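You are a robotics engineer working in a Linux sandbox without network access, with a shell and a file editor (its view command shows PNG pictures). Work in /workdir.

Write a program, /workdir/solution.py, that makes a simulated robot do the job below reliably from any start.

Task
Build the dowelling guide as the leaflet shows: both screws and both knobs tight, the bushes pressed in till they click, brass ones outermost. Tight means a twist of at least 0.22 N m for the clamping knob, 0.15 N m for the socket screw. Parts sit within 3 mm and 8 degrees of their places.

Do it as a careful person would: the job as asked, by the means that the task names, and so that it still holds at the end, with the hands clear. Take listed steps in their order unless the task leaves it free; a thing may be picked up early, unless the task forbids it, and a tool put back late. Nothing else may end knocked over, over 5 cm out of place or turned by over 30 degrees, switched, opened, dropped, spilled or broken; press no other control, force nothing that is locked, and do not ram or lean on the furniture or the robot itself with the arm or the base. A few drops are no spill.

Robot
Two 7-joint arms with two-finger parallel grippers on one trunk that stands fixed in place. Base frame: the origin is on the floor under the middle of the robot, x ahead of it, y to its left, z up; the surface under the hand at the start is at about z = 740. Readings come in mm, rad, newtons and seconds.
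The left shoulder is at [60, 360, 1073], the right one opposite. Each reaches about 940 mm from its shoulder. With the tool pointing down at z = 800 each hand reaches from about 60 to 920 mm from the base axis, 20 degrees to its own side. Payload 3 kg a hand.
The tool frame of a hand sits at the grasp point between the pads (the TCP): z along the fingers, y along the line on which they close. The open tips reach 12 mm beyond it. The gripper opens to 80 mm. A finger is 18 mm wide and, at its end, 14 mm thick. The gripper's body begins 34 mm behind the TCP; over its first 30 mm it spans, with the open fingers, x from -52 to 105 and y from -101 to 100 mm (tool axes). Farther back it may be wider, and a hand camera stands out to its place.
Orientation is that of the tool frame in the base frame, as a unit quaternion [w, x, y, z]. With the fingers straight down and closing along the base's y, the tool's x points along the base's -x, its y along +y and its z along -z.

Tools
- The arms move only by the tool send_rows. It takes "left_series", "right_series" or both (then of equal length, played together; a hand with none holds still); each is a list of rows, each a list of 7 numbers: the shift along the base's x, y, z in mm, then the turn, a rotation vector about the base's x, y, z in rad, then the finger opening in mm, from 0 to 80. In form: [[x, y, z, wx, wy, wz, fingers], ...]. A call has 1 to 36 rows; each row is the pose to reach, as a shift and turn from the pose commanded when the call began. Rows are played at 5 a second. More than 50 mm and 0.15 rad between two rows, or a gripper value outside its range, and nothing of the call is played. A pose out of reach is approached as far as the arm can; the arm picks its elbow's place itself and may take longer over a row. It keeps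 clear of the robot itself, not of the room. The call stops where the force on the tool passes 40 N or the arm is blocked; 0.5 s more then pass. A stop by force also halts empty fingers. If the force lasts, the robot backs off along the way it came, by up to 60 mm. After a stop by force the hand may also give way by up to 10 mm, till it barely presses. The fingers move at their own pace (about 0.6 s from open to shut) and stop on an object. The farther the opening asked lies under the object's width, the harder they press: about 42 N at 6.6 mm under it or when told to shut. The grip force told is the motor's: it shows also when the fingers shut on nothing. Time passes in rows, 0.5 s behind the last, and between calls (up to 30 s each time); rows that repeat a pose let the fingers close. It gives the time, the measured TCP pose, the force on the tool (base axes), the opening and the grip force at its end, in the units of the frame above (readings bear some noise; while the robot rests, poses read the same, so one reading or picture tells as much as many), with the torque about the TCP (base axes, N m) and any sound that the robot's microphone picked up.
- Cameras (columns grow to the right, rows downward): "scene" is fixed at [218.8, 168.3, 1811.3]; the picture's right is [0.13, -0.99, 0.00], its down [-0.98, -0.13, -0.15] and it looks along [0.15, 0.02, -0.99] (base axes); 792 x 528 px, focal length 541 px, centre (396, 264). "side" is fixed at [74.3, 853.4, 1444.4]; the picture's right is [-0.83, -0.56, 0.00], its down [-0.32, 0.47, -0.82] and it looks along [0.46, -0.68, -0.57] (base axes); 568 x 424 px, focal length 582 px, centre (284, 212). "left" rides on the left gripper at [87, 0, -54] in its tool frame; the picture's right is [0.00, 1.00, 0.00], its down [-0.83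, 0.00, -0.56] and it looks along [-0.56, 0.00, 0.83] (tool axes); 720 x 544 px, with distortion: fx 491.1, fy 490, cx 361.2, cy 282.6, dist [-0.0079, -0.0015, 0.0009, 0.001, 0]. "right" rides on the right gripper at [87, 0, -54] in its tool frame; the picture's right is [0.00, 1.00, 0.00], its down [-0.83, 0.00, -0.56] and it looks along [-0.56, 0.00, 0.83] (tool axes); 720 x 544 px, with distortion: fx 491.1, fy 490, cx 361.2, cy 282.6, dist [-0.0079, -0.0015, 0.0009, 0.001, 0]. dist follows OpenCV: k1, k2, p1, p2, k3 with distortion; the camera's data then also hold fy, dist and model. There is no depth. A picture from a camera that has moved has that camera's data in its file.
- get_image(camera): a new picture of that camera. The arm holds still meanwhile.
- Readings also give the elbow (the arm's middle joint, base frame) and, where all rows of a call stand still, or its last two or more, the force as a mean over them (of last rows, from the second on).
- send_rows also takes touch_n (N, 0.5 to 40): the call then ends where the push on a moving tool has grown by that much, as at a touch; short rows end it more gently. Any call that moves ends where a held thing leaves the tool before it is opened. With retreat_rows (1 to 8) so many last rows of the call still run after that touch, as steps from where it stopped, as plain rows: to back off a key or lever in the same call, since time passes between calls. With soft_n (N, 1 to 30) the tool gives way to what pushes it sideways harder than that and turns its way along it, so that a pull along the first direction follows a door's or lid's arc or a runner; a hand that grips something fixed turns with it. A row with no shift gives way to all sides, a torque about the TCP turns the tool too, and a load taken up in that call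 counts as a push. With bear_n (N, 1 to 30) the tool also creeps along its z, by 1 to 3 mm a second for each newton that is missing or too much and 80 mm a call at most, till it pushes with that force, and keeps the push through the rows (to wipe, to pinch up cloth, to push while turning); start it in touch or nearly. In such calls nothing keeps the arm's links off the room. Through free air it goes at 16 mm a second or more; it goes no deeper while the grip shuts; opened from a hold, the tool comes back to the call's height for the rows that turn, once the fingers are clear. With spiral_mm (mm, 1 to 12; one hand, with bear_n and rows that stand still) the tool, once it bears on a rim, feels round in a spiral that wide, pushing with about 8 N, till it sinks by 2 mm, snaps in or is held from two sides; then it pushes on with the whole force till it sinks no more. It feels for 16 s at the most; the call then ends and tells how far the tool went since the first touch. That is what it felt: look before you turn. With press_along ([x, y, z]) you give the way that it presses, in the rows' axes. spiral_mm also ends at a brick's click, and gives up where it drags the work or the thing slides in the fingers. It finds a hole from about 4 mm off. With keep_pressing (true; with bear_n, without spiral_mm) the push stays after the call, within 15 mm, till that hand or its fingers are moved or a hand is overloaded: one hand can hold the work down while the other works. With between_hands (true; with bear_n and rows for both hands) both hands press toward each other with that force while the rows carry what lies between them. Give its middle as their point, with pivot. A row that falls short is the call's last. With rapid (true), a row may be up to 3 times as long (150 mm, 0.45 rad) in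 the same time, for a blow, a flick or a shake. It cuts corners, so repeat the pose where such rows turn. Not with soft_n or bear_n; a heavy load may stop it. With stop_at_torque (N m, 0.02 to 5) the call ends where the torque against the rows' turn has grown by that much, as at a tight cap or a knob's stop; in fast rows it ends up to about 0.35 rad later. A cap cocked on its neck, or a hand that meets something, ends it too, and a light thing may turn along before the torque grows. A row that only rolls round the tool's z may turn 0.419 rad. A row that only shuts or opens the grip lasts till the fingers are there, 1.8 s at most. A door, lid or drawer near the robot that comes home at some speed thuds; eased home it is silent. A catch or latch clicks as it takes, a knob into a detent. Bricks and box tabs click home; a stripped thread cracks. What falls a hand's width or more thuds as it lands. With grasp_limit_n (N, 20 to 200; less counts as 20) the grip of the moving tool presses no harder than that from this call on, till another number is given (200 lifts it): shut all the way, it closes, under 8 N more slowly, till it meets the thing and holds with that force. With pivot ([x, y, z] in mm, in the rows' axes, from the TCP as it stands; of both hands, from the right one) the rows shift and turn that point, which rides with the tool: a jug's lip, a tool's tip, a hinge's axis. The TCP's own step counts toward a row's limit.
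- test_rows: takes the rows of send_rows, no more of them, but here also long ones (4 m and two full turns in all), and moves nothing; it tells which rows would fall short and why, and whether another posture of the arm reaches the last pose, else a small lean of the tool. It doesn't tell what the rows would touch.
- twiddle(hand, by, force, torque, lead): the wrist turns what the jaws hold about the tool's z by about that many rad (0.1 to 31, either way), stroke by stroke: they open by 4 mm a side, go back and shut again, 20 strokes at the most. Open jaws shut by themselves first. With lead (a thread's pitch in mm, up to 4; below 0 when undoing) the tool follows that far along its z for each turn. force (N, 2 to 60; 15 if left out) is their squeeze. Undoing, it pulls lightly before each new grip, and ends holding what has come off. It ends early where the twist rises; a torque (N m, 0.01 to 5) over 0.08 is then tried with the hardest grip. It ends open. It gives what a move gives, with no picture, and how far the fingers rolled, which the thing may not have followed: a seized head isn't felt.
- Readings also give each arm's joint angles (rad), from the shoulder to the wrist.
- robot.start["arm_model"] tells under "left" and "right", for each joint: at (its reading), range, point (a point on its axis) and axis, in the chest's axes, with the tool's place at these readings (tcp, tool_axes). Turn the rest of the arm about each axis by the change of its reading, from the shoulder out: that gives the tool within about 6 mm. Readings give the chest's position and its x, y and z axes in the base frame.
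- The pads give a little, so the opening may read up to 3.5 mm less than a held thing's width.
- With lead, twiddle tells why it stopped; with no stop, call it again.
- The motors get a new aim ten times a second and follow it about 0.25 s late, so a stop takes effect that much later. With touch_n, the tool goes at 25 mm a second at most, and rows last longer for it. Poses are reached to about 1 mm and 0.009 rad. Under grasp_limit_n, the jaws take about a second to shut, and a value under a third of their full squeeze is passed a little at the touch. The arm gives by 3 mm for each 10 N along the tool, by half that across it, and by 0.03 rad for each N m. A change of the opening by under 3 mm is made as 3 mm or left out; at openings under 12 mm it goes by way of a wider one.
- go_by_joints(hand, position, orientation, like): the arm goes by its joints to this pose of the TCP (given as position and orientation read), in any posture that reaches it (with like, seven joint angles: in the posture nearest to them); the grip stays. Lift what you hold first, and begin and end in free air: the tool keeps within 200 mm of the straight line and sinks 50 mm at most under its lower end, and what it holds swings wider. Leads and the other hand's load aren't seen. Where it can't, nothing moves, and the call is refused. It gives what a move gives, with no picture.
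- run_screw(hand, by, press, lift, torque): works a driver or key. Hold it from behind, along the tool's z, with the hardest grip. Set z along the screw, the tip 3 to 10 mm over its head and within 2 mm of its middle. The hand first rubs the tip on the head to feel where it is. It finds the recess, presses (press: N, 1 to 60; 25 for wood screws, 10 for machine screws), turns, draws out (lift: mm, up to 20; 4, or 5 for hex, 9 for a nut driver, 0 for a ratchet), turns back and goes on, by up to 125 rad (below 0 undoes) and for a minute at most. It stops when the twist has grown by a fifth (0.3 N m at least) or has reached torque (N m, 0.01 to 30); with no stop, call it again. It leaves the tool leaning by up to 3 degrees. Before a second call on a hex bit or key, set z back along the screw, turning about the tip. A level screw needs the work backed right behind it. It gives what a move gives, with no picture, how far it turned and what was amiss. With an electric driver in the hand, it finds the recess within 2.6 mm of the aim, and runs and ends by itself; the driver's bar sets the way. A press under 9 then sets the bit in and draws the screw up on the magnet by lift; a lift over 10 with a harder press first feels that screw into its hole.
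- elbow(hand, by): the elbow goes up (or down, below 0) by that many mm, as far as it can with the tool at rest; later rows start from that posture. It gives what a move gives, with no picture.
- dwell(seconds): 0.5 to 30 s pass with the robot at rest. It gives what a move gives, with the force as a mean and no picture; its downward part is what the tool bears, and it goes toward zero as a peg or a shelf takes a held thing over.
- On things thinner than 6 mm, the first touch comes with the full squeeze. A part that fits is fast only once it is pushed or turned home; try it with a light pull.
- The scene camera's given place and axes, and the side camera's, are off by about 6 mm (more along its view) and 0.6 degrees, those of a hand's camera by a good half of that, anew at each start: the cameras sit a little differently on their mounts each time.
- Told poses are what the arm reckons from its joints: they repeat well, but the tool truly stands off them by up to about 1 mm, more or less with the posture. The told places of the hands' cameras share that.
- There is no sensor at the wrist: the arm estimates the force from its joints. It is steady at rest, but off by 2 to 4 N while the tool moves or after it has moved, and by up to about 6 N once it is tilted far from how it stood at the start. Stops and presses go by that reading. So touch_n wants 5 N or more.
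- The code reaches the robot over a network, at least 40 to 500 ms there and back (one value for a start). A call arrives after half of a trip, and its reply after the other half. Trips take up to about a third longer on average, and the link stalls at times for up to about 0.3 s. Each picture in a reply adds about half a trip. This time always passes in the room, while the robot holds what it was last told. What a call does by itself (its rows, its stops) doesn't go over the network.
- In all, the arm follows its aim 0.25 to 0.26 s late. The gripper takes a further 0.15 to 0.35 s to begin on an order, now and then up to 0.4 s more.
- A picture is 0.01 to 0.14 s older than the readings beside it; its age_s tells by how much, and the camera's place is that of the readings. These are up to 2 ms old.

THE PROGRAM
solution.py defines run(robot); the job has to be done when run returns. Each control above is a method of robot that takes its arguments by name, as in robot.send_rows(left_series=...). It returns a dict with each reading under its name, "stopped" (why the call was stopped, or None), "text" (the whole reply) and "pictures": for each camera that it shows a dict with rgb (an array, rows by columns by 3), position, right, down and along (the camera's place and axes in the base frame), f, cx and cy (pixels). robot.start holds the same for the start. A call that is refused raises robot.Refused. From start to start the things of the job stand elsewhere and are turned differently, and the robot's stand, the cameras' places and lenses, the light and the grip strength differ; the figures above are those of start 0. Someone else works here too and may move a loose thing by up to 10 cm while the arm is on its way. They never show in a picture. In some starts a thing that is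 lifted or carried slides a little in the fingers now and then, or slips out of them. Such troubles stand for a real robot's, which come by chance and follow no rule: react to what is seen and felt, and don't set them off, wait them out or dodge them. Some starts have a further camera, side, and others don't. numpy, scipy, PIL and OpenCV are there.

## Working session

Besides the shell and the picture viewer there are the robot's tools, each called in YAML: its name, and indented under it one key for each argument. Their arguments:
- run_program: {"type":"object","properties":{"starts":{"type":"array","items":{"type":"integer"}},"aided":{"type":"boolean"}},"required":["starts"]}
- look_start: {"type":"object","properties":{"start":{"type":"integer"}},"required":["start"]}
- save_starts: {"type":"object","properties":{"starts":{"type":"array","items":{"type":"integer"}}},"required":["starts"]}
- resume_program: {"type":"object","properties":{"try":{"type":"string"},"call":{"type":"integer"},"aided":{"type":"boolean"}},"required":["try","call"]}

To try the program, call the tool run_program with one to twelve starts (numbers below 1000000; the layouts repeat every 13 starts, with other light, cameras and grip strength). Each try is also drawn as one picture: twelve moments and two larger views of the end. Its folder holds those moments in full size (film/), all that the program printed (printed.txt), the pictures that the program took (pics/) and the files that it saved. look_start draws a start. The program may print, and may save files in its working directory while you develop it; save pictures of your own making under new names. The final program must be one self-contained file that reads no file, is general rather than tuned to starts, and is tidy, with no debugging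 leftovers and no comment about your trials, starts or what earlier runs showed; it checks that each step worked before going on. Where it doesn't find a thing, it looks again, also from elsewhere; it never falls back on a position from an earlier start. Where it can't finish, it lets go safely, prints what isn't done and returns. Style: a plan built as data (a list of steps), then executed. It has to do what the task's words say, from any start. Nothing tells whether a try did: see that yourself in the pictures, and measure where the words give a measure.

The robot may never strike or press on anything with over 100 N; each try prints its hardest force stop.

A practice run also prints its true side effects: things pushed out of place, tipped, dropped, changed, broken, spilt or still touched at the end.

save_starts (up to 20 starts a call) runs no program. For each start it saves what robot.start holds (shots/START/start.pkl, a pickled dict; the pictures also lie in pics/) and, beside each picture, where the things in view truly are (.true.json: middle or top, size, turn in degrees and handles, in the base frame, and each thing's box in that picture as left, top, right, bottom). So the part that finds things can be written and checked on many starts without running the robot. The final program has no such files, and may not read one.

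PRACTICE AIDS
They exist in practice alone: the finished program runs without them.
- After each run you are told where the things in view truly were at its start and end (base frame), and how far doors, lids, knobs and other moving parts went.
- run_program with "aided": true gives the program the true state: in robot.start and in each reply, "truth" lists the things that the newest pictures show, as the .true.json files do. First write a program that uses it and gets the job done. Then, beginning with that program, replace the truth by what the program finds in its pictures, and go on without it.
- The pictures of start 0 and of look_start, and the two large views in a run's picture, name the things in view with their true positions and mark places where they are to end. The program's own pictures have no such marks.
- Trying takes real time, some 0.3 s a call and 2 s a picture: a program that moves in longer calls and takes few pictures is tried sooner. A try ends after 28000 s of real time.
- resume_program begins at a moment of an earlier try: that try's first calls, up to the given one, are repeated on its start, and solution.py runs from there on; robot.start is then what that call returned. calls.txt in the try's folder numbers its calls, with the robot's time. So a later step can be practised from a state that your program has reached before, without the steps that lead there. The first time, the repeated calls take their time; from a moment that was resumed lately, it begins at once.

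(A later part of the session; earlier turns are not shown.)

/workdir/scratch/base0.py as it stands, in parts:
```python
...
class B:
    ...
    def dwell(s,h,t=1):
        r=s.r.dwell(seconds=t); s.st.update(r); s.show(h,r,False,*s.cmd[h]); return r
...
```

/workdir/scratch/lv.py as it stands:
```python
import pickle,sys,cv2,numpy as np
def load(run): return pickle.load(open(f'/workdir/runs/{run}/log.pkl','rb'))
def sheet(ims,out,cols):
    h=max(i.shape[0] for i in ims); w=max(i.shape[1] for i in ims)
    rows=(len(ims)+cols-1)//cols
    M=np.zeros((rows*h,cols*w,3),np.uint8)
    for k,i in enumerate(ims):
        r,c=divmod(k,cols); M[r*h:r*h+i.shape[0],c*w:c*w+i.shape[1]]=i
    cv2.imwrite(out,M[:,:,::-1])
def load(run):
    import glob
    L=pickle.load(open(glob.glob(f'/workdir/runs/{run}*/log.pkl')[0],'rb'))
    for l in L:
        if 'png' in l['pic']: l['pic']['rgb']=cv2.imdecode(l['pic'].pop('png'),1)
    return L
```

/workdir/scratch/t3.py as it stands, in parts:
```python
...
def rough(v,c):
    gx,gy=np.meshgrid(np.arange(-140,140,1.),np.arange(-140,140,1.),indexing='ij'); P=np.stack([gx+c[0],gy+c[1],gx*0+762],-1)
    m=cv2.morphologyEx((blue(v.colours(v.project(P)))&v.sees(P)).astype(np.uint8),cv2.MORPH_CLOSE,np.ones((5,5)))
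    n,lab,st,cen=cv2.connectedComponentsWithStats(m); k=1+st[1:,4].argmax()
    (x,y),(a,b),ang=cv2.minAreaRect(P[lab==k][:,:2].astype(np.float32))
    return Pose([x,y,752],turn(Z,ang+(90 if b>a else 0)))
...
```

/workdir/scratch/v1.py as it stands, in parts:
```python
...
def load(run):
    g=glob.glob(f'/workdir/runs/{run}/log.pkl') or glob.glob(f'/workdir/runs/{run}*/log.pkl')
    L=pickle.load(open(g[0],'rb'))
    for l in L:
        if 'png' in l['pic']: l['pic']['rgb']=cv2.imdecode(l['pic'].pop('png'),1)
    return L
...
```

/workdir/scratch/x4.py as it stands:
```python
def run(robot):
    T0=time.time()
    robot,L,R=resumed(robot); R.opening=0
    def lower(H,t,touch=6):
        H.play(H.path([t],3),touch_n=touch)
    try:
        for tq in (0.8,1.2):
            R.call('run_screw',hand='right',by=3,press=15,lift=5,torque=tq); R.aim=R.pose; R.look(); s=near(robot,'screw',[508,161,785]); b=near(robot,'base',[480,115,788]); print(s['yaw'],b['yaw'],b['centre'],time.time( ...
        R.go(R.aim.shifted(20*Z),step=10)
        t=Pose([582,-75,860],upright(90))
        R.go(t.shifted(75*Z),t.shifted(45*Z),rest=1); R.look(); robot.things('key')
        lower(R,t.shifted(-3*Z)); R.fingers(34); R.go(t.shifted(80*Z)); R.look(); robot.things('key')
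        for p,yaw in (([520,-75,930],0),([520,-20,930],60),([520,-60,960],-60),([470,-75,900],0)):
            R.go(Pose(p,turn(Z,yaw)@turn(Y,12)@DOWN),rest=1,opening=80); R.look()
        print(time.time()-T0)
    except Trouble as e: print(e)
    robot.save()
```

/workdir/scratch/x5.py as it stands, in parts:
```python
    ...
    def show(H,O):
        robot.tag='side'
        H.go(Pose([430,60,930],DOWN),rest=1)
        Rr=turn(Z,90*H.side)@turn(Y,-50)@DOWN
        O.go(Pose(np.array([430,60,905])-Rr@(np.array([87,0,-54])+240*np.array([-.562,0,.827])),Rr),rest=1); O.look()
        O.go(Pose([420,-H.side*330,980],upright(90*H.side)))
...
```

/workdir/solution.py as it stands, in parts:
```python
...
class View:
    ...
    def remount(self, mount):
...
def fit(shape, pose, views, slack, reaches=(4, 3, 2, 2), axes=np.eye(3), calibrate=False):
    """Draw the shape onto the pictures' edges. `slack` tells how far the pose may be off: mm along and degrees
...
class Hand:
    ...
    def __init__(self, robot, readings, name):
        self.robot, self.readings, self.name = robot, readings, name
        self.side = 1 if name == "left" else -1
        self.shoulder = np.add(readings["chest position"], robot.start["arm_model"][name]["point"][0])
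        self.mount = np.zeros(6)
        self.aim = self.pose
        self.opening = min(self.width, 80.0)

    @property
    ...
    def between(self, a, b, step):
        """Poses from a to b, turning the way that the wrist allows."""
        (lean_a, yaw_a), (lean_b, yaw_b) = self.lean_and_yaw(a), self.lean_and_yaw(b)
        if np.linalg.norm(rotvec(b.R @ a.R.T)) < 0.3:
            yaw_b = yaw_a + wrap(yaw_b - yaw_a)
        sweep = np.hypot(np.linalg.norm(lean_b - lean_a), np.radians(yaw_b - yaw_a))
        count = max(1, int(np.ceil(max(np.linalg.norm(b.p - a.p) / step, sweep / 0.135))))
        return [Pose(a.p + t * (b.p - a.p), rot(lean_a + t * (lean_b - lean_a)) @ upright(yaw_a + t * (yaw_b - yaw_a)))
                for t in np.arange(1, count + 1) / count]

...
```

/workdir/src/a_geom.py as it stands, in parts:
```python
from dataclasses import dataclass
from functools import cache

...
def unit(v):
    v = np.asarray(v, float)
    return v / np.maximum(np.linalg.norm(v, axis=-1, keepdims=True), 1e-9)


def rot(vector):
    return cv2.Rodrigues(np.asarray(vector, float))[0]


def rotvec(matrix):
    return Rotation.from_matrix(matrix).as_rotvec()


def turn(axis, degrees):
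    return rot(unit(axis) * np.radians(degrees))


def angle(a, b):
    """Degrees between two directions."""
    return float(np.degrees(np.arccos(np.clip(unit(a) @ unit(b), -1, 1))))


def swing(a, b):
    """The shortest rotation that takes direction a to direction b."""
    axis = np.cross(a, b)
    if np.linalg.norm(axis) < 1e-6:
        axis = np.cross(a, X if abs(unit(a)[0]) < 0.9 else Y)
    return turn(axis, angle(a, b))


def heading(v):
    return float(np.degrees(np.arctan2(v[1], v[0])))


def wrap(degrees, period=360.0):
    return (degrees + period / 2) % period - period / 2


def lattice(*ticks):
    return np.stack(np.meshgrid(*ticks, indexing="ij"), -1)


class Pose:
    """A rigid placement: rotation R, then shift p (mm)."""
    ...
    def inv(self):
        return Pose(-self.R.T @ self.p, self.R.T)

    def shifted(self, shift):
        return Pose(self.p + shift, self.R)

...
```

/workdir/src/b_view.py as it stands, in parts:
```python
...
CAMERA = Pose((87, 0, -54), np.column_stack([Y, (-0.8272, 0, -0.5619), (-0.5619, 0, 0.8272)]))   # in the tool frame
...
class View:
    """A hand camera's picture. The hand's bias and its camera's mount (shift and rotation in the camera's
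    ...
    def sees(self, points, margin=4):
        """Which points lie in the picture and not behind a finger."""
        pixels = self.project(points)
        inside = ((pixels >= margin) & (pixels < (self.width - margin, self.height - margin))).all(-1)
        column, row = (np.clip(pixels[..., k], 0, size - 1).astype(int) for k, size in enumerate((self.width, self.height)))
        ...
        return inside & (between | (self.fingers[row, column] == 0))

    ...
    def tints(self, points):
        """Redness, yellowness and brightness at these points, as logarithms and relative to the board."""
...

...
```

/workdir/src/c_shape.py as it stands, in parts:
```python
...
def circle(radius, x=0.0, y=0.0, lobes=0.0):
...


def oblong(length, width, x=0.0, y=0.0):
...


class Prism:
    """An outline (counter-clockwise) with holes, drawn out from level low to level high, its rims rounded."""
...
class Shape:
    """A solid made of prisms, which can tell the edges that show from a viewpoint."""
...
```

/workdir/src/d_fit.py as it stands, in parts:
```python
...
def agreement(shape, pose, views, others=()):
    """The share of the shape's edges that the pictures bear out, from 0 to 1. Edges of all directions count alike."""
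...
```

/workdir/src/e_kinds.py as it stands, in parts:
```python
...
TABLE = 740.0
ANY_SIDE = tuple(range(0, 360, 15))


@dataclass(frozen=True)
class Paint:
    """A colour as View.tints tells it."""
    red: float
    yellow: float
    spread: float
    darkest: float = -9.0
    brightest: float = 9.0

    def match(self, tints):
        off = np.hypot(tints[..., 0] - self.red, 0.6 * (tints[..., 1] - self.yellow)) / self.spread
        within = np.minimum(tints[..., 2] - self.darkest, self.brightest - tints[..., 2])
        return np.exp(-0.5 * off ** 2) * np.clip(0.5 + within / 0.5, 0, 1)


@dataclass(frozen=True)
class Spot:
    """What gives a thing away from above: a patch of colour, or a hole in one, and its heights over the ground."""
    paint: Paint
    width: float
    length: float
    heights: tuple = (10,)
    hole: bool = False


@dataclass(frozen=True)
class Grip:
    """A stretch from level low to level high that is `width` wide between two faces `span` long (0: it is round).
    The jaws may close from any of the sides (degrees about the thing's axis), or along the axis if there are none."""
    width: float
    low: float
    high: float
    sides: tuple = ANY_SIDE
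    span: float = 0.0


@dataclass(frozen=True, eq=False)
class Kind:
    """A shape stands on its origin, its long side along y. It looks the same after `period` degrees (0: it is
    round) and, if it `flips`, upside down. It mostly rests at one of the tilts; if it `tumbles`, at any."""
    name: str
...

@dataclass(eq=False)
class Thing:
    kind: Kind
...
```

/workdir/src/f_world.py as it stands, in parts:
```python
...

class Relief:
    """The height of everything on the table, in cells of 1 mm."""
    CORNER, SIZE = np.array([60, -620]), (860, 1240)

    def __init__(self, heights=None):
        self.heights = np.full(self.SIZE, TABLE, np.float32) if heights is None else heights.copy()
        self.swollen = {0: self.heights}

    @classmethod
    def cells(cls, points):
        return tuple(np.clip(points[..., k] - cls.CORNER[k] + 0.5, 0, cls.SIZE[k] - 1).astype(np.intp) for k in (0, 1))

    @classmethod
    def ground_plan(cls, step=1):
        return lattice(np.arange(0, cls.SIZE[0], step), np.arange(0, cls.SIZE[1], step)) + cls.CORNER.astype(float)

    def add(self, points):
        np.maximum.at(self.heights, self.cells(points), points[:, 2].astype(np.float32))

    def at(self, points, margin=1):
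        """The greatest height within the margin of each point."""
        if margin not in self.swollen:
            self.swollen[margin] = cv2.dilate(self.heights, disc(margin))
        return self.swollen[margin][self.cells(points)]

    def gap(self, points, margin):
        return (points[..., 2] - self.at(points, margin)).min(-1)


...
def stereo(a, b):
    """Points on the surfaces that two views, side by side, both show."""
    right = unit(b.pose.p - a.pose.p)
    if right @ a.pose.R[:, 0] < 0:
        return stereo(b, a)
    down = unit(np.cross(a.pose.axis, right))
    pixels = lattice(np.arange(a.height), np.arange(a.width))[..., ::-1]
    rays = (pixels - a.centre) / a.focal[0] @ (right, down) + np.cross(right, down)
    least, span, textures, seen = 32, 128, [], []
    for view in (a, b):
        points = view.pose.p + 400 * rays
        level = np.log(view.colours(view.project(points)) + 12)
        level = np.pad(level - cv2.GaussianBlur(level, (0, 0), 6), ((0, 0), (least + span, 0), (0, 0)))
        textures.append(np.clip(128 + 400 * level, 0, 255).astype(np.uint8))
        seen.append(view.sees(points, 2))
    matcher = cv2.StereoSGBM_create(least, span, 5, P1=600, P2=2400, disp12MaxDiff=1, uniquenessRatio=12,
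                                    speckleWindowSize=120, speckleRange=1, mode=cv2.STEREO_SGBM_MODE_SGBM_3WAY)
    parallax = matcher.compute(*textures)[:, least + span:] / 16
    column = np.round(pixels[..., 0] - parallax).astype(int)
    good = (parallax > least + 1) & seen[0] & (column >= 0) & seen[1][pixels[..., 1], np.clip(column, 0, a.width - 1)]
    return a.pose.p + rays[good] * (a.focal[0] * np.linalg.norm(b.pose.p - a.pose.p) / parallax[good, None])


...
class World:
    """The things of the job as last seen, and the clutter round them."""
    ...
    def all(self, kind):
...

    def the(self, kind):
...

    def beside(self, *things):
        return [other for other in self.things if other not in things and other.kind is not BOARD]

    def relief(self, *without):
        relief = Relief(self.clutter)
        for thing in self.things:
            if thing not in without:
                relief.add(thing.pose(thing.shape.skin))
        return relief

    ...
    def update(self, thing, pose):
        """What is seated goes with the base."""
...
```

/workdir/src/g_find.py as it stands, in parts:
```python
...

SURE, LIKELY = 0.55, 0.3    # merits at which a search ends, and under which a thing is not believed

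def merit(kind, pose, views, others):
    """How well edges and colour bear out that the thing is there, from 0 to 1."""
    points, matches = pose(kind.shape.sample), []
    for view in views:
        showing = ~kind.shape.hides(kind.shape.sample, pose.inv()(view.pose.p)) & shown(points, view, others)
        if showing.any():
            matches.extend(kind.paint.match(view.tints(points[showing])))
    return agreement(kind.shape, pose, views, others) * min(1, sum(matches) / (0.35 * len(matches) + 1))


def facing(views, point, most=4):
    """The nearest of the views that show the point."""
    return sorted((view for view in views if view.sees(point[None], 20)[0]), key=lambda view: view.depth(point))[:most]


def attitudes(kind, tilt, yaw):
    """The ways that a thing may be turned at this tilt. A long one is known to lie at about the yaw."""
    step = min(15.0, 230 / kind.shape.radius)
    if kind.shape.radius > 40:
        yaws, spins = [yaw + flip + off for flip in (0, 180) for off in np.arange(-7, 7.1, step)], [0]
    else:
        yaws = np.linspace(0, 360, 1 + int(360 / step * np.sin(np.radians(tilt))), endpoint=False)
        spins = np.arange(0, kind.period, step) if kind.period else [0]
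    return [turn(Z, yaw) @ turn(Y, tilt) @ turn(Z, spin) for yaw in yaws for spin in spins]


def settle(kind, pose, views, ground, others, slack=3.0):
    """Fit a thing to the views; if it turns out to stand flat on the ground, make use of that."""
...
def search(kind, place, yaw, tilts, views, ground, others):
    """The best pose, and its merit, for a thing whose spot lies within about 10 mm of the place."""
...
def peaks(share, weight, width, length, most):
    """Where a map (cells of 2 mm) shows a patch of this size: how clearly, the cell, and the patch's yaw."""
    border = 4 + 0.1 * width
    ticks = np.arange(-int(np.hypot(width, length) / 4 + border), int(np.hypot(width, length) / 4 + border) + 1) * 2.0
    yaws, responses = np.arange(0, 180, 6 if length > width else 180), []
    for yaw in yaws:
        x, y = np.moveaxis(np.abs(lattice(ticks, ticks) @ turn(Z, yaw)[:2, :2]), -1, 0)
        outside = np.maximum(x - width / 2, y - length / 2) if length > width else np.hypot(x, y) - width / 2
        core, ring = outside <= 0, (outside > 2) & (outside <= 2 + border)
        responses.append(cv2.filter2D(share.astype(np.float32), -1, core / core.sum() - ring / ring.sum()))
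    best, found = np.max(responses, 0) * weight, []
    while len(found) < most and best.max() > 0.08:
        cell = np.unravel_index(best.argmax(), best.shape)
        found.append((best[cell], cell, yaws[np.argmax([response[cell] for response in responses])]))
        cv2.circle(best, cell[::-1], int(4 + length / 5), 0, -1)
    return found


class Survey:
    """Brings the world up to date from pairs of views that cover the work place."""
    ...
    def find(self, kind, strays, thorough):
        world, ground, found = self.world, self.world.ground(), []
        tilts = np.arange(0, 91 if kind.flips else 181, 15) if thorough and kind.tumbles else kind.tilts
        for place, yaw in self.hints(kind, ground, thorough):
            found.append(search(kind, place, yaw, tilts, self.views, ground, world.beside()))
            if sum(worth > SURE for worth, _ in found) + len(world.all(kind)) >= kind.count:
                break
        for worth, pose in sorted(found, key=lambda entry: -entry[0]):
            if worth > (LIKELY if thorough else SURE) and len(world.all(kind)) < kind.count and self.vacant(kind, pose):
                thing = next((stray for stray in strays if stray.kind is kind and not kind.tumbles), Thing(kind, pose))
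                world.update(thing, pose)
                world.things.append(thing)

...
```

```bash
cd /workdir; python3 - <<'EOF'
p='src/e_kinds.py'; s=open(p).read()
a=s.index('@dataclass(frozen=True)\nclass Grip'); 
s=s[:a]+'''@dataclass(frozen=True)
class Grip:
    """A stretch from level low to level high that is `width` wide between two faces `span` long (0: it is round).
    The jaws may close from any of the sides (degrees about the thing's axis), or along the axis if there are
    none, and at any of the slides along the thing's length."""
    width: float
    low: float
    high: float
    sides: tuple = tuple(range(0, 360, 15))
    span: float = 0.0
    slides: tuple = (0,)


@dataclass(frozen=True, eq=False)
class Kind:
    """A shape stands on its origin, its long side along y. `clarity` is the share of its edges that pictures
    usually show. It looks the same after `period` degrees (0: it is round) and, if it `flips`, upside down.
    On level ground it rests at one of the tilts; if it `tumbles`, it may lean on an edge at any."""
    name: str
    shape: Shape
    clarity: float
    paint: Paint
    spot: Spot
    count: int = 1
    period: float = 180
    flips: bool = False
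    tilts: tuple = (0,)
    tumbles: bool = False
    grips: tuple = ()

    def likenesses(self):
        """The turns that leave it looking the same."""
        ends = [Pose()] + [Pose(2 * self.shape.middle, turn(Y, 180))] * self.flips
        return [Pose(R=turn(Z, spin)) @ end for end in ends for spin in np.arange(0, 360, self.period or 15)]


PLY, BIRCH, WOOD = Paint(0, 0, 0.035), Paint(0, 0, 0.08, -0.9), Paint(0.115, 0.105, 0.045)
METAL, CHROME = Paint(-0.09, -0.22, 0.05, -0.9), Paint(-0.09, -0.22, 0.06, -1.4)
CHARCOAL, BLACK = Paint(-0.1, -0.22, 0.08, -2.1, -0.5), Paint(-0.05, -0.15, 0.2, brightest=-1.15)
BLUE, RED, YELLOW = Paint(-0.82, -0.81, 0.3), Paint(0.75, 0.18, 0.2), Paint(0.16, 0.78, 0.17)


def bush(name, bore, paint):
    shape = Shape(1.5, Prism(circle(7), 0, 10, [circle(bore)], 0.8), Prism(circle(9.9), 10, 19.8, [circle(bore)], 0.8))
    return Kind(name, shape, 0.76, paint, Spot(paint, 20, 20, (16,)), count=2, period=0, tilts=(0, 180), tumbles=True,
                grips=(Grip(19.8, 10.5, 19.3), Grip(14, 0.5, 9.5)))


BOARD = Kind("work board", Shape(8, Prism(oblong(370, 500), 0, 3), Prism(oblong(330, 490), 3, 12)),
             0.8, PLY, Spot(PLY, 330, 490))
BASE = Kind("base", Shape(3, Prism(oblong(92, 216), 0, 23, [circle(4.2, 28, y) for y in (-46, 46)]),
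                          Prism(oblong(92, 216), 23, 26, [oblong(23, 141, 28)]),
                          *(Prism(circle(4, -20, y), 26, 72, rounding=1) for y in (-86, 86))),
            0.78, WOOD, Spot(WOOD, 92, 216, (24,)), period=360)
STAND = Kind("stand", Shape(3, Prism(oblong(48, 168), 0, 22, [circle(4.4, 0, -68.5), circle(4.4, 0, -23.5), circle(3.7, 0, 65)])),
             0.75, WOOD, Spot(WOOD, 48, 168, (24,)), period=360)
REST = Kind("washer rest", Shape(3, Prism(oblong(32, 100), 0, 4), Prism(oblong(12, 100), 4, 14)),
            0.65, WOOD, Spot(WOOD, 32, 100))
PLATE = Kind("guide plate", Shape(3, Prism(oblong(40, 208), 0, 10, [circle(7.1, 0, y) for y in (-54, -18, 18, 54)]
                                           + [circle(4.3, 0, y) for y in (-86, 86)])),
             0.85, BLUE, Spot(BLUE, 40, 208), grips=(Grip(40, 0, 10, (0, 180), 20, (0, -36, 36)),))
BAR = Kind("stop bar", Shape(3, Prism(oblong(22, 140), 0, 18, [circle(4.4, 0, y) for y in (-46, 46)], 0.4)),
           0.7, METAL, Spot(METAL, 22, 140, (16,)), flips=True, tilts=(0, 90),
           grips=(Grip(22, 0, 18, (0, 180), 20, tuple(range(-60, 61, 15))),))
KEY = Kind("hex key", Shape(2, Prism(circle(3.2), 0, 96), Prism(oblong(16, 56), 96, 112, rounding=4)),
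           0.58, RED, Spot(RED, 16, 56, (90, 10)), tilts=(0, 87), grips=(Grip(16, 100, 108, (0, 180), 20), Grip(6.4, 55, 90)))
KNOB = Kind("knob", Shape(2, Prism(circle(9.1), 0, 13, [circle(4)], 0.5), Prism(circle(17.7, lobes=2.95), 13, 26, (), 1.5)),
            0.78, CHARCOAL, Spot(CHARCOAL, 36, 36, (24,)), count=2, period=60, tilts=(0, 180), tumbles=True,
            grips=(Grip(37.6, 14, 25, tuple(range(30, 360, 60)), 18), Grip(18.2, 0.5, 12.5)))
SCREW = Kind("socket screw", Shape(1.5, Prism(circle(4), 0, 24, (), 0.5), Prism(circle(6.5), 24, 32, [circle(3.2)], 0.5)),
             0.7, BLACK, Spot(BLACK, 10, 32), count=2, period=0, tilts=(84,), tumbles=True,
             grips=(Grip(13, 24.5, 31.5), Grip(8, 1, 23), Grip(32, 0, 32, (), 7)))
WASHER = Kind("washer", Shape(1.5, Prism(circle(12), 0, 2, [circle(4.4)], 0.3)),
              0.82, METAL, Spot(METAL, 24, 24, (3,)), count=2, period=0, flips=True, tumbles=True, grips=(Grip(24, 0, 2),))
SPACER = Kind("spacer", Shape(2, Prism(oblong(30, 30), 0, 22, [circle(4.4)], 0.3)),
              0.86, BIRCH, Spot(BIRCH, 8, 8, (22, 27), True), count=2, period=90, flips=True, tumbles=True,
              grips=(Grip(30, 0, 22, (0, 90, 180, 270), 30),))
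BRASS, STEEL = bush("brass bush", 4, YELLOW), bush("steel bush", 5, CHROME)
KINDS = (BOARD, BASE, STAND, REST, PLATE, BAR, KEY, KNOB, BRASS, WASHER, STEEL, SCREW, SPACER)


'''+s[s.index('@dataclass(eq=False)\nclass Thing'):]
s=s.replace("ANY_SIDE = tuple(range(0, 360, 15))\n","")
open(p,'w').write(s)

p='src/g_find.py'; s=open(p).read()
s=s.replace("SURE, LIKELY = 0.55, 0.3  ","SURE, LIKELY = 0.8, 0.65  ")
s=s.replace('''that the thing is there, from 0 to 1."""''','''that the thing is there: about 1 if it is."""''')
s=s.replace("agreement(kind.shape, pose, views, others) * min(","agreement(kind.shape, pose, views, others) / kind.clarity * min(")
a=s.index('def facing'); b=s.index('def attitudes')
s=s[:a]+'''def facing(views, point, most=4):
    """Some of the views that show the point, from directions as different as can be."""
    left = sorted((view for view in views if view.sees(point[None], 20)[0]), key=lambda view: view.depth(point))
    chosen = left[:1]
    while len(chosen) < min(most, len(left)):
        chosen.append(max(left, key=lambda view: min(angle(view.pose.p - point, other.pose.p - point) for other in chosen)))
    return chosen


'''+s[b:]
open(p,'w').write(s)
EOF
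cat > src/h_hand.py <<'EOF'


# ---------------------------------------------------------------- hands

DOWN = np.diag([-1.0, 1.0, -1.0])   # fingers down, camera on the robot's side
TIP, PAD, PALM = 12.0, -6.5, -34.5  # along the tool's z: the finger tips, the pads' rear edge, the gripper's body


class Trouble(Exception):
    """A step did not go as planned."""


def upright(yaw):
    return turn(Z, yaw) @ DOWN


def backed(pose, distance):
    return pose.shifted(-distance * pose.axis)


def viewpoint(target, distance, yaw, lean):
    """The tool pose from which the hand camera shows the target a little above its picture's middle."""
    R = turn(Z, yaw) @ turn(Y, lean) @ DOWN
    return Pose(target - R @ CAMERA(distance * unit([0, -0.1, 1])), R)


class Hand:
    """One arm with its gripper and camera. `load` is the thing that it holds, `grasp` its pose in the tool frame."""

    def __init__(self, robot, readings, name):
        self.robot, self.readings, self.name = robot, readings, name
        self.side = 1 if name == "left" else -1
        self.shoulder = np.add(readings["chest position"], robot.start["arm_model"][name]["point"][0])
        self.mount, self.bias, self.white = np.zeros(6), np.zeros(3), np.array([0.11, 0.23, 5.2])
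        self.aim, self.opening = self.pose, min(self.width, 80.0)
        self.load, self.grasp, self.load_width = None, None, 0.0
        self.home = Pose((360, 470 * self.side, 1000), DOWN)

    @property
    def pose(self):
        w, x, y, z = self.readings[self.name + "_orientation"]
        return Pose(self.readings[self.name + "_position"] + self.bias, Rotation.from_quat([x, y, z, w]).as_matrix())

    @property
    def width(self):
        return float(self.readings[self.name + "_grip_width"])

    @property
    def twist(self):
        return float(self.readings[self.name + "_torque"][2])

    def mid_yaw(self, p):
        """The yaw at which the last joint stands in the middle of its range."""
        return heading(p - self.shoulder) - 45 * self.side

    def yaw(self, pose):
        R, middle = pose.R @ DOWN, self.mid_yaw(pose.p)
        return middle + wrap(heading((R[0, 0] + R[1, 1], R[1, 0] - R[0, 1])) - middle)

    def effort(self, pose):
        """A cost for how near the pose is to the arm's limits."""
        reach = np.linalg.norm(pose.p - 210 * pose.axis - self.shoulder)
        wound = abs(self.yaw(pose) - self.mid_yaw(pose.p))
        return np.inf if reach > 760 or wound > 148 else 0.02 * max(0, reach - 520) + 4 * (wound / 148) ** 4

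    def between(self, a, b, step):
        """Poses from a to b, turning the way that the wrist allows."""
        lean_a, lean_b = (rotvec(swing(-Z, pose.axis)) for pose in (a, b))
        yaw_a, yaw_b = self.yaw(a), self.yaw(b)
        if np.linalg.norm(rotvec(b.R @ a.R.T)) < 0.3:
            yaw_b = yaw_a + wrap(yaw_b - yaw_a)
        sweep = np.linalg.norm(lean_b - lean_a) + abs(np.radians(yaw_b - yaw_a))
        count = max(1, int(np.ceil(max(np.linalg.norm(b.p - a.p) / step, sweep / 0.145))))
        return [Pose(a.p + t * (b.p - a.p), rot(lean_a + t * (lean_b - lean_a)) @ upright(yaw_a + t * (yaw_b - yaw_a)))
                for t in np.arange(1, count + 1) / count]

    def rows(self, poses):
        return [[float(v) for v in (*(pose.p - self.aim.p), *rotvec(pose.R @ self.aim.R.T), self.opening)]
                for pose in poses]

    def call(self, control, **arguments):
        """Use a control of the robot; what the hand holds goes along."""
        reply = getattr(self.robot, control)(**arguments)
        self.readings.update(reply)
        if control != "send_rows" or reply["stopped"] or "out of reach" in reply["text"] or "bear_n" in arguments:
            self.aim = self.pose
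        if self.load:
            self.load.pose = self.pose @ self.grasp
            if self.width < 0.5 * self.load_width or "left the" in (reply["stopped"] or ""):
                lost, self.load, self.aim = self.load, None, self.pose
                raise Trouble(f"the {lost.kind.name} slipped out of the {self.name} hand")
        return reply

    def play(self, poses, **options):
        """Send the poses as rows. Tells why they ended early, if they did."""
        while poses:
            count = next((k for k, pose in enumerate(poses[:36]) if abs(self.yaw(pose) - self.yaw(self.aim)) > 165 and k), 36)
            part, poses = poses[:count], poses[count:]
            rows, self.aim = self.rows(part), part[-1]
            reply = self.call("send_rows", **{self.name + "_series": rows}, **options)
            if self.aim is not part[-1]:
                return reply["stopped"] or "fell short"
        return None

    def go(self, *legs, rest=0):
        """Move through free air. Each leg is a pose and the length of the rows towards it."""
        goal = legs[-1][0]
        for _ in range(2):
            starts = [self.aim] + [pose for pose, _ in legs]
            poses = [pose for start, leg in zip(starts, legs) for pose in self.between(start, *leg)]
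            stop = self.play(poses + [goal] * rest)
            if stop:
                break
            if np.linalg.norm(self.pose.p - goal.p) < 2.5 and np.linalg.norm(rotvec(self.pose.R @ goal.R.T)) < 0.025:
                return
            self.aim, legs = self.pose, [(goal, 8)]
        raise Trouble(f"the {self.name} hand did not get to its place ({stop or 'off its aim'})")

    def feel(self, goal, force=7, step=5):
        """Move slowly to the goal, or till something pushes back. Tells how far short of it that is."""
        self.play(self.between(self.aim, goal, step) + [goal], touch_n=force)
        return float(np.linalg.norm(self.pose.p - goal.p))

    def fingers(self, opening):
        self.opening = float(np.clip(opening, 0, 80))
        self.play([self.aim])

    def look(self):
        return View(self.robot.get_image(camera=self.name)["pictures"][self.name], self)
EOF
cat > src/i_grasp.py <<'EOF'


# ---------------------------------------------------------------- choosing how to hold things

BODY = np.array([((-25, -101, -46), (25, 101, PALM)), ((-32, -103, -110), (32, 103, -46)), ((-53, -18, -86), (-28, 18, -44)),
                 ((30, -17, -72), (106, 17, -41)), ((-52, -52, -250), (52, 52, -110))], float)     # boxes in the tool frame


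def finger_boxes(width, opening):
    """The room that the fingers pass through between that width and that opening."""
    return np.array([np.sort([(-half, side * width / 2, rear), (half, side * (opening / 2 + thickness), front)], axis=0)
                     for side in (1, -1)
                     for half, thickness, rear, front in ((9, 14, -8, TIP), (9.7, 19, -20, -8), (10.5, 26, PALM, -20))])


def box_skins(boxes, spacing):
    """Points on the boxes' sides and front faces."""
    skins = []
    for low, high in boxes:
        points = lattice(*(np.linspace(a, b, 2 + int((b - a) / step)) for a, b, step in zip(low, high, spacing))).reshape(-1, 3)
        skins.append(points[(points[:, :2] == low[:2]).any(1) | (points == high).any(1)])
    return np.vstack(skins)


def box_distance(points, boxes):
    beyond = np.maximum(boxes[:, None, 0] - points, points - boxes[:, None, 1])
    return float(np.linalg.norm(np.maximum(beyond, 0), axis=2).min())


BODY_SKIN = box_skins(BODY, (10, 10, 22))


@cache
def finger_skin(width, opening):
    return box_skins(finger_boxes(width, opening), (3.1, 3.1, 6.5))


def has_room(relief, R, places, width, opening, margin, sparse=1):
    """For each of the TCP's places: whether the hand stays clear of the relief."""
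    fingers, body = (places[..., None, :] + skin[::sparse] @ R.T for skin in (finger_skin(width, opening), BODY_SKIN))
    return (relief.gap(fingers, margin) > 0.6) & (relief.gap(body, margin + 4) > 1.5 * margin)


def roomiest(relief, tool, width, extra=0):
    """How far the fingers can open round a thing of that width, and a cost for how tight that is."""
    for cost, play, margin in ((0, 12, 4), (3, 8, 2.5), (7, 5, 1.5)):
        if has_room(relief, tool.R, tool.p, width, width + play + extra, margin):
            return cost, width + play + extra
    return np.inf, None


@dataclass(frozen=True, eq=False)
class Holds:
    """The ways to take a grip from one direction: the tool's rotation, and its places with their costs, in the
    frame of the grip, whose x is the line on which the jaws close."""
    grip: Grip
    frames: list
    R: np.ndarray
    places: np.ndarray
    costs: np.ndarray


@cache
def holds(kind):
    found = []
    for grip in kind.grips:
        middle = (grip.low + grip.high) / 2 * Z
        turns = [turn(Z, side) for side in grip.sides] or [turn(Y, 90), turn(Y, -90)]
        frames = [Pose(middle + slide * Y, R) for slide in sorted(grip.slides, key=abs) for R in turns]
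        height = grip.high - grip.low if grip.sides else grip.span
        patch = lattice([0], np.linspace(-0.5, 0.5, 9) * grip.span, np.linspace(-0.5, 0.5, 21) * height).reshape(-1, 3)
        for swivel in np.arange(0, 360, 7.5):
            R = turn(X, swivel) @ np.column_stack([Y, X, -Z])
            touch, skin = patch @ R, frames[0].inv()(kind.shape.skin[::3]) @ R
            wide = skin[np.abs(skin[:, 1]) > grip.width / 2 + 1]
            places, costs = [], []
            for u, depth in lattice(np.arange(-12.5, 13, 2.5), np.arange(1.3, 25)).reshape(-1, 2):
                v = TIP - depth - touch[:, 2].min()
                x, z = touch[:, 0] + u, touch[:, 2] + v
                on = (np.abs(x) <= 9) & (z >= PAD) & (z <= TIP)
                if (on.mean() >= 0.2 and not ((np.abs(wide[:, 0] + u) < 10.8) & (wide[:, 2] + v < TIP + 1.5)).any()
                        and not ((np.abs(skin[:, 0] + u) < 30) & (skin[:, 2] + v < PALM + 4)).any()):
                    bite = TIP - z[on].mean()
                    places.append(-R @ (u, 0, v))
                    costs.append(8 * (1 - on.mean()) + 0.4 * abs(x[on].mean()) + 0.1 * abs(u) + max(0, 5 - bite) + 0.1 * abs(bite - 8))
            if places:
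                order = np.argsort(costs)
                found.append(Holds(grip, frames, R, np.array(places)[order], np.array(costs)[order]))
    return found


@dataclass
class Move:
    """A hand's pose for taking or putting a thing, the finger opening there, and a cost for how awkward it is."""
    cost: float = np.inf
    hand: Hand = None
    tool: Pose = None
    opening: float = None
    width: float = None


def cheapest(moves):
    return min(moves, key=lambda move: move.cost, default=Move())


def picking(relief, hands, thing, wanted, onward, shunned, bound):
    """The best way to take a thing with a wanted tool rotation (in the thing's frame) at a cost under the bound.
    onward(hand, tool in the thing's frame, width) is the cost of going on from there."""
    options, best, known = [], Move(bound), {}
    for group in holds(thing.kind):
        for frame in group.frames:
            local = frame.R @ group.R
            if not wanted(local) or (thing.pose.R @ local)[2, 2] > -0.5:
                continue
            for skew in (0, -8, 8, -16, 16):
                tool = Pose(thing.pose(frame.p), thing.pose.R @ local @ turn(X, skew))
                lean = 180 - tool.tilt
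                cost = 0.15 * lean + 0.35 * abs(skew) + 0.1 * abs(frame.p[1]) + 6 * sum(angle(tool.R[:, 1], y) < 20 for y in shunned)
                options += [(cost + hand.effort(tool), hand, group, frame, tool, skew) for hand in hands if lean < 48]
    for cost, hand, group, frame, tool, skew in sorted(options, key=lambda option: option[0] + option[2].costs[0]):
        if cost + group.costs[0] >= best.cost:
            break
        width, extra = group.grip.width, abs(skew) // 2
        places = tool.p + group.places @ group.R @ tool.R.T
        for k in np.flatnonzero(has_room(relief, tool.R, places, width, width + 5 + extra, 1.5, sparse=7)):
            if cost + group.costs[k] >= best.cost:
                break
            tightness, opening = roomiest(relief, Pose(places[k], tool.R), width, extra)
            if cost + group.costs[k] + tightness < best.cost:
                key = (hand, group, k, frame.p[1])
                if key not in known:
                    known[key] = onward(hand, frame @ Pose(group.places[k], group.R), width)
                total = cost + group.costs[k] + tightness + known[key]
                best = cheapest([best, Move(total, hand, Pose(places[k], tool.R), opening, width)])
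    return best


def putting(relief, hand, goals, held, width, most_lean):
    """The best of the goals for a thing in whose frame the tool stands at `held`."""
    tools = [(0.3 * (180 - tool.tilt) + hand.effort(tool), tool) for tool in (goal @ held for goal in goals)
             if 180 - tool.tilt <= most_lean]
    best = Move()
    for cost, tool in sorted(tools, key=lambda entry: entry[0]):
        if cost < best.cost:
            tightness, opening = roomiest(relief, tool, width)
            best = cheapest([best, Move(cost + tightness, hand, tool, opening, width)])
    return best


def hands_apart(given, given_width, taken, taken_width):
    """Whether two hands, at these poses, can come to a thing and leave it without touching each other."""
    fingers, boxes = finger_skin(taken_width, taken_width + 10), finger_boxes(given_width, given_width + 10)
    for come, leave in ((0, 0), (15, 0), (0, 15), (40, 0), (0, 40), (80, 0), (0, 80)):
        local = backed(given, leave).inv() @ backed(taken, come)
        if (box_distance(local(fingers), boxes) < 2 or box_distance(local(fingers[::3]), BODY) < 6
                or box_distance(local(BODY_SKIN), np.vstack([boxes, BODY])) < 8):
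            return False
    return True


def meeting(giver, taker, given, taken):
    """A cost and a pose in the air for a thing that passes between two hands, whose poses in its frame are told."""
    place, spread, options = np.array([440.0, 0, 950]), angle(given.axis, taken.axis) / 2, [(np.inf, None)]
    for swivel in (0, -18, 18, -32, 32):
        across = turn(Z, swivel) @ Y * np.sin(np.radians(spread)) * giver.side
        down = -Z * np.cos(np.radians(spread))
        start = swing(given.axis, down - across)
        rolls = [turn(down - across, roll) @ start for roll in range(0, 360, 10)]
        for R in (R for R in rolls if angle(R @ taken.axis, down + across) < 12):
            pose = Pose(place - R @ (given.p + taken.p) / 2, R)
            options.append((0.1 * abs(swivel) + giver.effort(pose @ given) + taker.effort(pose @ taken), pose))
    return min(options, key=lambda option: option[0])


def passing(giver, taker, given, width, takers):
    """The best of the taker's moves (in the thing's frame) and the thing's pose in the air for it."""
    best, air = Move(), None
    for move in takers:
        if move.cost < best.cost and angle(given.axis, move.tool.axis) > 72 and hands_apart(given, width, move.tool, move.width):
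            cost, pose = meeting(giver, taker, given, move.tool)
            if move.cost + cost < best.cost:
                best, air = Move(move.cost + cost, taker, move.tool, move.opening, move.width), pose
    return best, air


def straight_holds(relief, hand, kind, goals):
    """The moves, in the thing's frame, by which a hand holds it along its axis such that it can put it in place."""
    moves = []
    for group in holds(kind):
        if abs(group.R[2, 2]) > 0.999 and group.grip.sides and (kind.flips or group.R[2, 2] < 0):
            for place, cost in zip(group.places, group.costs):
                tool, width = Pose(place, group.R), group.grip.width
                if abs(place[1]) < 1 and putting(relief, hand, goals, group.frames[0] @ tool, width, 2).tool:
                    moves += [Move(cost + 0.1 * abs(frame.p[1]), hand, frame @ tool, width + 10, width)
                              for frame in group.frames[::1 if kind.period else 2]]
    return sorted(moves, key=lambda move: move.cost)
EOF
cat > scratch/t13.py <<'EOF'
exec(open('/workdir/scratch/v1.py').read())
for k in KINDS:
    if k.grips:
        t=time.time(); H=holds(k); print(k.name,len(H),sum(len(h.places) for h in H),round(time.time()-t,2),[(h.grip.width,(h.frames[0](h.places[0])).round(1).tolist(),h.costs[0].round(1)) for h in H if h.R[2,2]<-0.999])
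print(len(BODY_SKIN),len(finger_skin(20,30)))
EOF
python3 scratch/t13.py
```

```text
guide plate 30 4634 0.36 [(40, [0.0, 0.0, 8.7], np.float64(1.8))]
stop bar 30 3780 0.31 [(22, [0.0, 0.0, 11.7], np.float64(1.9))]
hex key 63 9177 0.6 [(16, [0.0, 0.0, 107.7], np.float64(1.8))]
knob 77 9972 0.61 [(37.6, [0.0, 0.0, 23.7], np.float64(0.0))]
brass bush 83 9575 0.61 [(19.8, [0.0, 0.0, 19.0], np.float64(0.0))]
washer 48 6286 0.31 [(24, [0.0, 0.0, 4.7], np.float64(0.0))]
steel bush 83 9575 0.58 [(19.8, [0.0, 0.0, 19.0], np.float64(0.0))]
socket screw 139 21052 1.02 [(13, [0.0, 0.0, 32.2], np.float64(0.0)), (32, [4.2, 0.0, 16.0], np.float64(0.0))]
spacer 48 6008 0.31 [(30, [0.0, 0.0, 11.7], np.float64(4.5))]
1145 992
```

```bash
cd /workdir; wc -l src/*; cat scratch/dev.py | head -5; sed -n 1,12p runs/018_start0/printed.txt | cut -c1-260; grep -h -o "\['[^]]*\]" runs/0{05,06,07,08,09,10,11,12,13,14,17,18}_start0/printed.txt | sed 's/[0-9.-]\+/N/g' | sort | uniq -c | sort -rn | cut -c1-260 | head -30
```

```text
   88 src/a_geom.py
  119 src/b_view.py
  114 src/c_shape.py
   70 src/d_fit.py
  126 src/e_kinds.py
  116 src/f_world.py
  161 src/g_find.py
  129 src/h_hand.py
  196 src/i_grasp.py
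 1119 total


# ---- development helpers
import pickle, time
np.set_printoptions(suppress=True, linewidth=200, precision=2)
   #1 328.3 dwell l {'seconds': 0.5} p[419.7, 379.9, 980.0] F[0.0, 0.5, -1.2] T[-0.19, 0.07, -0.01] w49.6/0.1 
   #1 328.3 dwell r {'seconds': 0.5} p[444.4, 62.1, 824.1] F[-2.3, 0.3, 0.8] T[0.02, -0.3, -0.11] w29.8/0.1 
rows [0, 0, 15, 0, 0, 0, 30] 1
   #2 329.1 send_ro r  p[444.4, 61.6, 838.9] F[-1.2, -1.2, -0.1] T[0.12, -0.2, -0.08] w29.8/0.1 
rows [0, 0, 0, 0, 0, 0, 0] 1
   #3 330.4 send_ro r  p[444.4, 61.7, 839.0] F[-1.4, -1.1, 0.1] T[0.13, -0.22, -0.09] w0.0/32.7 
rows [0, 0, -14, 0, 0, 0, 0] 7
   #4 332.1 send_ro r {'touch_n': 6} p[444.7, 61.7, 832.1] F[-0.5, -1.6, 0.9] T[0.2, -0.09, 0.03] w0.0/32.5 ["stopped in row 6 (right hand): the force on the tool changed by as much as was asked; the commanded pose now lies on the row's line, as far along as t
rows [0, 0, 0, 0, 0, 0, 0] 6
   #5 334.0 send_ro r {'bear_n': 30} p[444.8, 61.8, 832.0] F[-5.7, -9.5, 29.6] T[-0.04, 0.08, 0.03] w0.0/32.8 
t: 334.0
left_position: [419.3, 379.7, 980.4]
     17 ['stops so far: N, the hardest at N N']
      8 ['stopped', 'every row is in reach', 'truth', 'pictures']
      6 ['stopped in row N (left hand): the torque grew by the amount asked; the commanded pose is now the measured one']
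      3 ['stops so far: N, the hardest at N N', 'stopped in row N (left hand): the force on the tool passed its limit at N N (the readings are from after the stop); the commanded pose is now the measured one']
      3 ['stopped', 'text', 't', 'left_position', 'left_orientation', 'left_force', 'left_mean force', 'left_torque', 'left_grip_width', 'left_finger_force', 'left_joint angles', 'left_elbow', 'right_position', 'right_orientation', 'right_force', 'right_mean f
      3 ['fingers rolled: N', 'strokes: N']
      2 ['turned: N', 'stopped: the twist has grown']
      2 ['turned: N', 'stopped: the grip bears no more twist']
      1 ['the right tool went since the first touch: [N, N, N]
      1 ['stops so far: N, the hardest at N N', "stopped in row N (right hand): the force on the tool changed by as much as was asked; the commanded pose now lies on the row's line, as far along as the tool got"]
      1 ['left hand out of reach, approached as far as the arm can: row N (row N: joint N at its end (N is at the shoulder); short by N mm and N rad)']
      1 ['heard: snap', 'stops so far: N, the hardest at N N']
      1 ['fingers rolled: N', 'strokes: N', 'stopped: it turns too hard, or the strokes slip, at about N N m']
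      1 ['every row is in reach']
```

```bash
cd /workdir; python3 - <<'EOF'
p='src/h_hand.py'; s=open(p).read()
s=s.replace("        self.aim, self.opening = self.pose, min(self.width, 80.0)\n","        self.opening = min(self.width, 80.0)\n")
a=s.index('    def rows(self')
s=s[:a]+'''    def rows(self, poses):
        now = self.pose
        return [[float(v) for v in (*(pose.p - now.p), *rotvec(pose.R @ now.R.T), self.opening)] for pose in poses]

    def call(self, control, **arguments):
        """Use a control of the robot; what the hand holds goes along."""
        reply = getattr(self.robot, control)(**arguments)
        self.readings.update(reply)
        if self.load:
            self.load.pose = self.pose @ self.grasp
            if self.width < 0.5 * self.load_width:
                lost, self.load = self.load, None
                raise Trouble(f"the {lost.kind.name} slipped out of the {self.name} hand")
        return reply

    def play(self, poses, **options):
        """Send the poses as rows. Tells why they ended early, if they did."""
        while poses:
            count = min(len(poses), 36)
            if self.between(self.pose, poses[0], 48)[1:] and "stop_at_torque" not in options and count > 1:
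                poses = self.between(self.pose, poses[0], 40) + poses[1:]
            reply = self.call("send_rows", **{self.name + "_series": self.rows(poses[:count])}, **options)
            poses = poses[count:]
            if reply["stopped"] or "out of reach" in reply["text"]:
                return reply["stopped"] or "out of reach"
        return None

    def go(self, *legs):
        """Move through free air. Each leg is a pose and the length of the rows towards it."""
        goal = legs[-1][0]
        for _ in range(2):
            starts = [self.pose] + [pose for pose, _ in legs]
            stop = self.play([pose for start, leg in zip(starts, legs) for pose in self.between(start, *leg)] + [goal])
            if stop:
                break
            if np.linalg.norm(self.pose.p - goal.p) < 2 and np.linalg.norm(rotvec(self.pose.R @ goal.R.T)) < 0.02:
                return
            legs = [(goal, 8)]
        raise Trouble(f"the {self.name} hand did not get to its place: {stop or 'it stays off its aim'}")

    def feel(self, goal, force=7, step=5):
        """Move slowly to the goal, or till something pushes back twice. Tells whether something did."""
        for _ in range(2):
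            if not self.play(self.between(self.pose, goal, step) + [goal], touch_n=force):
                return False
        return True

    def fingers(self, opening):
        self.opening = float(np.clip(opening, 0, 80))
        self.play([self.pose])

    def look(self):
        return View(self.robot.get_image(camera=self.name)["pictures"][self.name], self)
'''
s=s.replace('''            count = min(len(poses), 36)
            if self.between(self.pose, poses[0], 48)[1:] and "stop_at_torque" not in options and count > 1:
                poses = self.between(self.pose, poses[0], 40) + poses[1:]
            reply = self.call("send_rows", **{self.name + "_series": self.rows(poses[:count])}, **options)
            poses = poses[count:]
''','''            reply = self.call("send_rows", **{self.name + "_series": self.rows(poses[:36])}, **options)
            poses = poses[36:]
''').replace("sweep / 0.145","sweep / 0.135")
open(p,'w').write(s)

p='src/i_grasp.py'; s=open(p).read()
s=s.replace('''                    bite = TIP - z[on].mean()
                    places.append(-R @ (u, 0, v))
                    costs.append(8 * (1 - on.mean()) + 0.4 * abs(x[on].mean()) + 0.1 * abs(u) + max(0, 5 - bite) + 0.1 * abs(bite - 8))
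''','''                    bite, spare = TIP - z[on].mean(), skin[:, 2].max() + v - TIP
                    places.append(-R @ (u, 0, v))
                    costs.append(8 * (1 - on.mean()) + 0.4 * abs(x[on].mean()) + 0.1 * abs(u)
                                 + 1.5 * max(0, 5 - bite) + 0.1 * abs(bite - 8) + 0.8 * max(0, 3 - spare))
''')
s=s.replace('''    """A hand's pose for taking or putting a thing, the finger opening there, and a cost for how awkward it is."""''','''    """A hand's pose for taking or putting a thing, its opening there, and a cost for how awkward that is.
    `held` is the tool's pose in the thing's frame while the fingers are shut on it, `width` apart."""''')
s=s.replace('''    tool: Pose = None
    opening''','''    tool: Pose = None
    held: Pose = None
    opening''')
s=s.replace('''                key = (hand, group, k, frame.p[1])
                if key not in known:
                    known[key] = onward(hand, frame @ Pose(group.places[k], group.R), width)
''','''                key, held = (hand, group, k, frame.p[1]), frame @ Pose(group.places[k], group.R)
                if key not in known:
                    known[key] = onward(hand, held, width)
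''').replace("Move(total, hand, Pose(places[k], tool.R), opening, width)","Move(total, hand, Pose(places[k], tool.R), held, opening, width)")
s=s.replace("Move(cost + tightness, hand, tool, opening, width)","Move(cost + tightness, hand, tool, held, opening, width)")
a=s.index('def passing')
s=s[:a]+'''def passing(giver, given, width, takes):
    """The best of the other hand's takes, with the pose in the air at which it comes about."""
    best = Move()
    for take in takes:
        if take.cost < best.cost and angle(given.axis, take.held.axis) > 72 and hands_apart(given, width, take.held, take.width):
            cost, air = meeting(giver, take.hand, given, take.held)
            if take.cost + cost < best.cost:
                best = replace(take, cost=take.cost + cost, tool=air @ take.held)
    return best


def straight_takes(relief, hand, kind, goals):
    """The ways for a hand to hold a thing along its axis such that it can put it at one of the goals."""
    takes = []
    for group in holds(kind):
        if abs(group.R[2, 2]) > 0.999 and group.grip.sides:
            for place, cost in zip(group.places, group.costs):
                tool, width = Pose(place, group.R), group.grip.width
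                if abs(place[1]) < 1 and putting(relief, hand, goals, group.frames[0] @ tool, width, 2).tool:
                    takes += [Move(cost + 0.1 * abs(frame.p[1]), hand, None, frame @ tool, width + 10, width)
                              for frame in group.frames[::1 if kind.period else 2]]
    return sorted(takes, key=lambda take: take.cost)
'''
open(p,'w').write(s)

p='src/a_geom.py'; s=open(p).read()
s=s.replace("from dataclasses import dataclass\n","from dataclasses import dataclass, replace\n")
open(p,'w').write(s)

p='src/f_world.py'; s=open(p).read()
s=s.replace('''    pixels = lattice(np.arange(a.height), np.arange(a.width))[..., ::-1]
    rays = (pixels - a.centre) / a.focal[0] @ (right, down) + np.cross(right, down)
''','''    pixels = lattice(np.arange(a.width), np.arange(a.width))[..., ::-1]
    rays = (pixels - a.width / 2) / SCAN_FOCAL @ (right, down) + np.cross(right, down)
''').replace("rays[good] * (a.focal[0] * np","rays[good] * (SCAN_FOCAL * np").replace("least, span, textures, seen = 32, 128, [], []","least, span, textures, seen = 24, 96, [], []")
s=s.replace("class Relief:",'SCAN_FOCAL = 420.0  # px, of the pictures as redrawn for stereo\n\n\nclass Relief:')
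s=s.replace('''    def beside(self, *things):
        return [other for other in self.things if other not in things and other.kind is not BOARD]

    def relief(self, *without):
        relief = Relief(self.clutter)
        for thing in self.things:
            if thing not in without:
''','''    def loose(self, kind):
        return [thing for thing in self.all(kind) if not thing.seated]

    def beside(self, *things):
        return [other for other in self.things if other not in things and other.kind is not BOARD]

    def relief(self, *without):
        relief = Relief(self.clutter)
        for thing in self.things:
            if thing not in without:
''')
open(p,'w').write(s)

p='src/g_find.py'; s=open(p).read()
s=s.replace("np.arange(0, 180, 6 if length > width else 180)","np.arange(0, 180, max(4, 400 // length) if length > width else 180)")
s=s.replace("np.arange(-7, 7.1, step)","np.arange(-5, 5.1, step)")
open(p,'w').write(s)
EOF
cat > src/j_cell.py <<'EOF'


# ---------------------------------------------------------------- the robot at its work place

CRUISE = TABLE + 112    # the fingers, and what they carry, travel above this level


@dataclass(frozen=True)
class Seat:
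    """Where a part goes, in the frame of its anchor. It is guided over the last `entry` mm of its way down, and
    in once it is within `play` of the place. The hand may lean by `lean` degrees, and lets go `drop` mm early."""
    kind: Kind
    anchor: Kind
    place: tuple
    entry: float
    play: float = 3.0
    lean: float = 23.0
    drop: float = 0.0
    yaw: float = None

    def pose(self, world):
        return world.the(self.anchor).pose @ Pose(self.place, turn(Z, self.yaw or 0))

    def goals(self, world, rise=0.0):
        pose = self.pose(world).shifted((self.drop + rise) * Z)
        return [pose @ likeness for likeness in self.kind.likenesses()] if self.yaw is None else [pose]


def nearest_turn(poses, pose):
    return max(poses, key=lambda other: np.trace(other.R @ pose.R.T))


class Cell:
    """Looks, moves, takes things and puts them down."""

    def __init__(self, robot):
        readings = dict(robot.start)
        self.hands = [Hand(robot, readings, name) for name in ("left", "right")]
        self.world, self.centre, self.surveys = World(), None, 0
        self.shunned = []   # closing directions of the grips that failed in this step

    def other(self, hand):
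        return self.hands[hand is self.hands[0]]

    def relief(self, *without):
        return self.world.relief(*without, *(hand.load for hand in self.hands))

    # ------------------------------------------------------------ moving

    def together(self, *goals):
        """Move both hands at once, high above the table."""
        paths = [hand.between(hand.pose, goal, 45) for hand, goal in zip(self.hands, goals)]
        count = max(map(len, paths)) + 1
        for first in range(0, count, 36):
            rows = {hand.name + "_series": hand.rows((path + path[-1:] * count)[first:min(count, first + 36)])
                    for hand, path in zip(self.hands, paths)}
            if self.hands[0].call("send_rows", **rows)["stopped"]:
                raise Trouble("a hand met something on its way")

    def travel(self, hand, goal, opening=None, alone=True):
        """Up, across at a level that clears everything, and down to the goal."""
        other = self.other(hand)
        if alone and np.linalg.norm(other.pose.p - other.home.p) > 30:
            self.travel(other, other.home, alone=False)
        relief, start = self.relief(), hand.pose
        outer = hand.width if opening is None else max(hand.width, opening)
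        points = np.vstack([BODY_SKIN, finger_skin(0, round(outer))[::3]] + [hand.grasp(hand.load.shape.sample) for _ in [hand.load] if _])
        for level in np.arange(CRUISE, CRUISE + 300, 8):
            ends = [Pose((*pose.p[:2], max(pose.p[2], level)), pose.R) for pose in (start, goal)]
            swept = np.array([pose(points) for pose in [ends[0]] + hand.between(*ends, 20)])
            if swept[..., 2].min() >= CRUISE and relief.gap(swept, 12).min() > 10:
                break
        else:
            raise Trouble(f"the {hand.name} hand has no free way")
        if ends[0].p[2] > start.p[2] + 1 and opening is not None:
            hand.go((ends[0], 25))
        if opening is not None:
            hand.opening = opening
        hand.go(*[(ends[0], 25)] * bool(ends[0].p[2] > hand.pose.p[2] + 2), (ends[1], 42),
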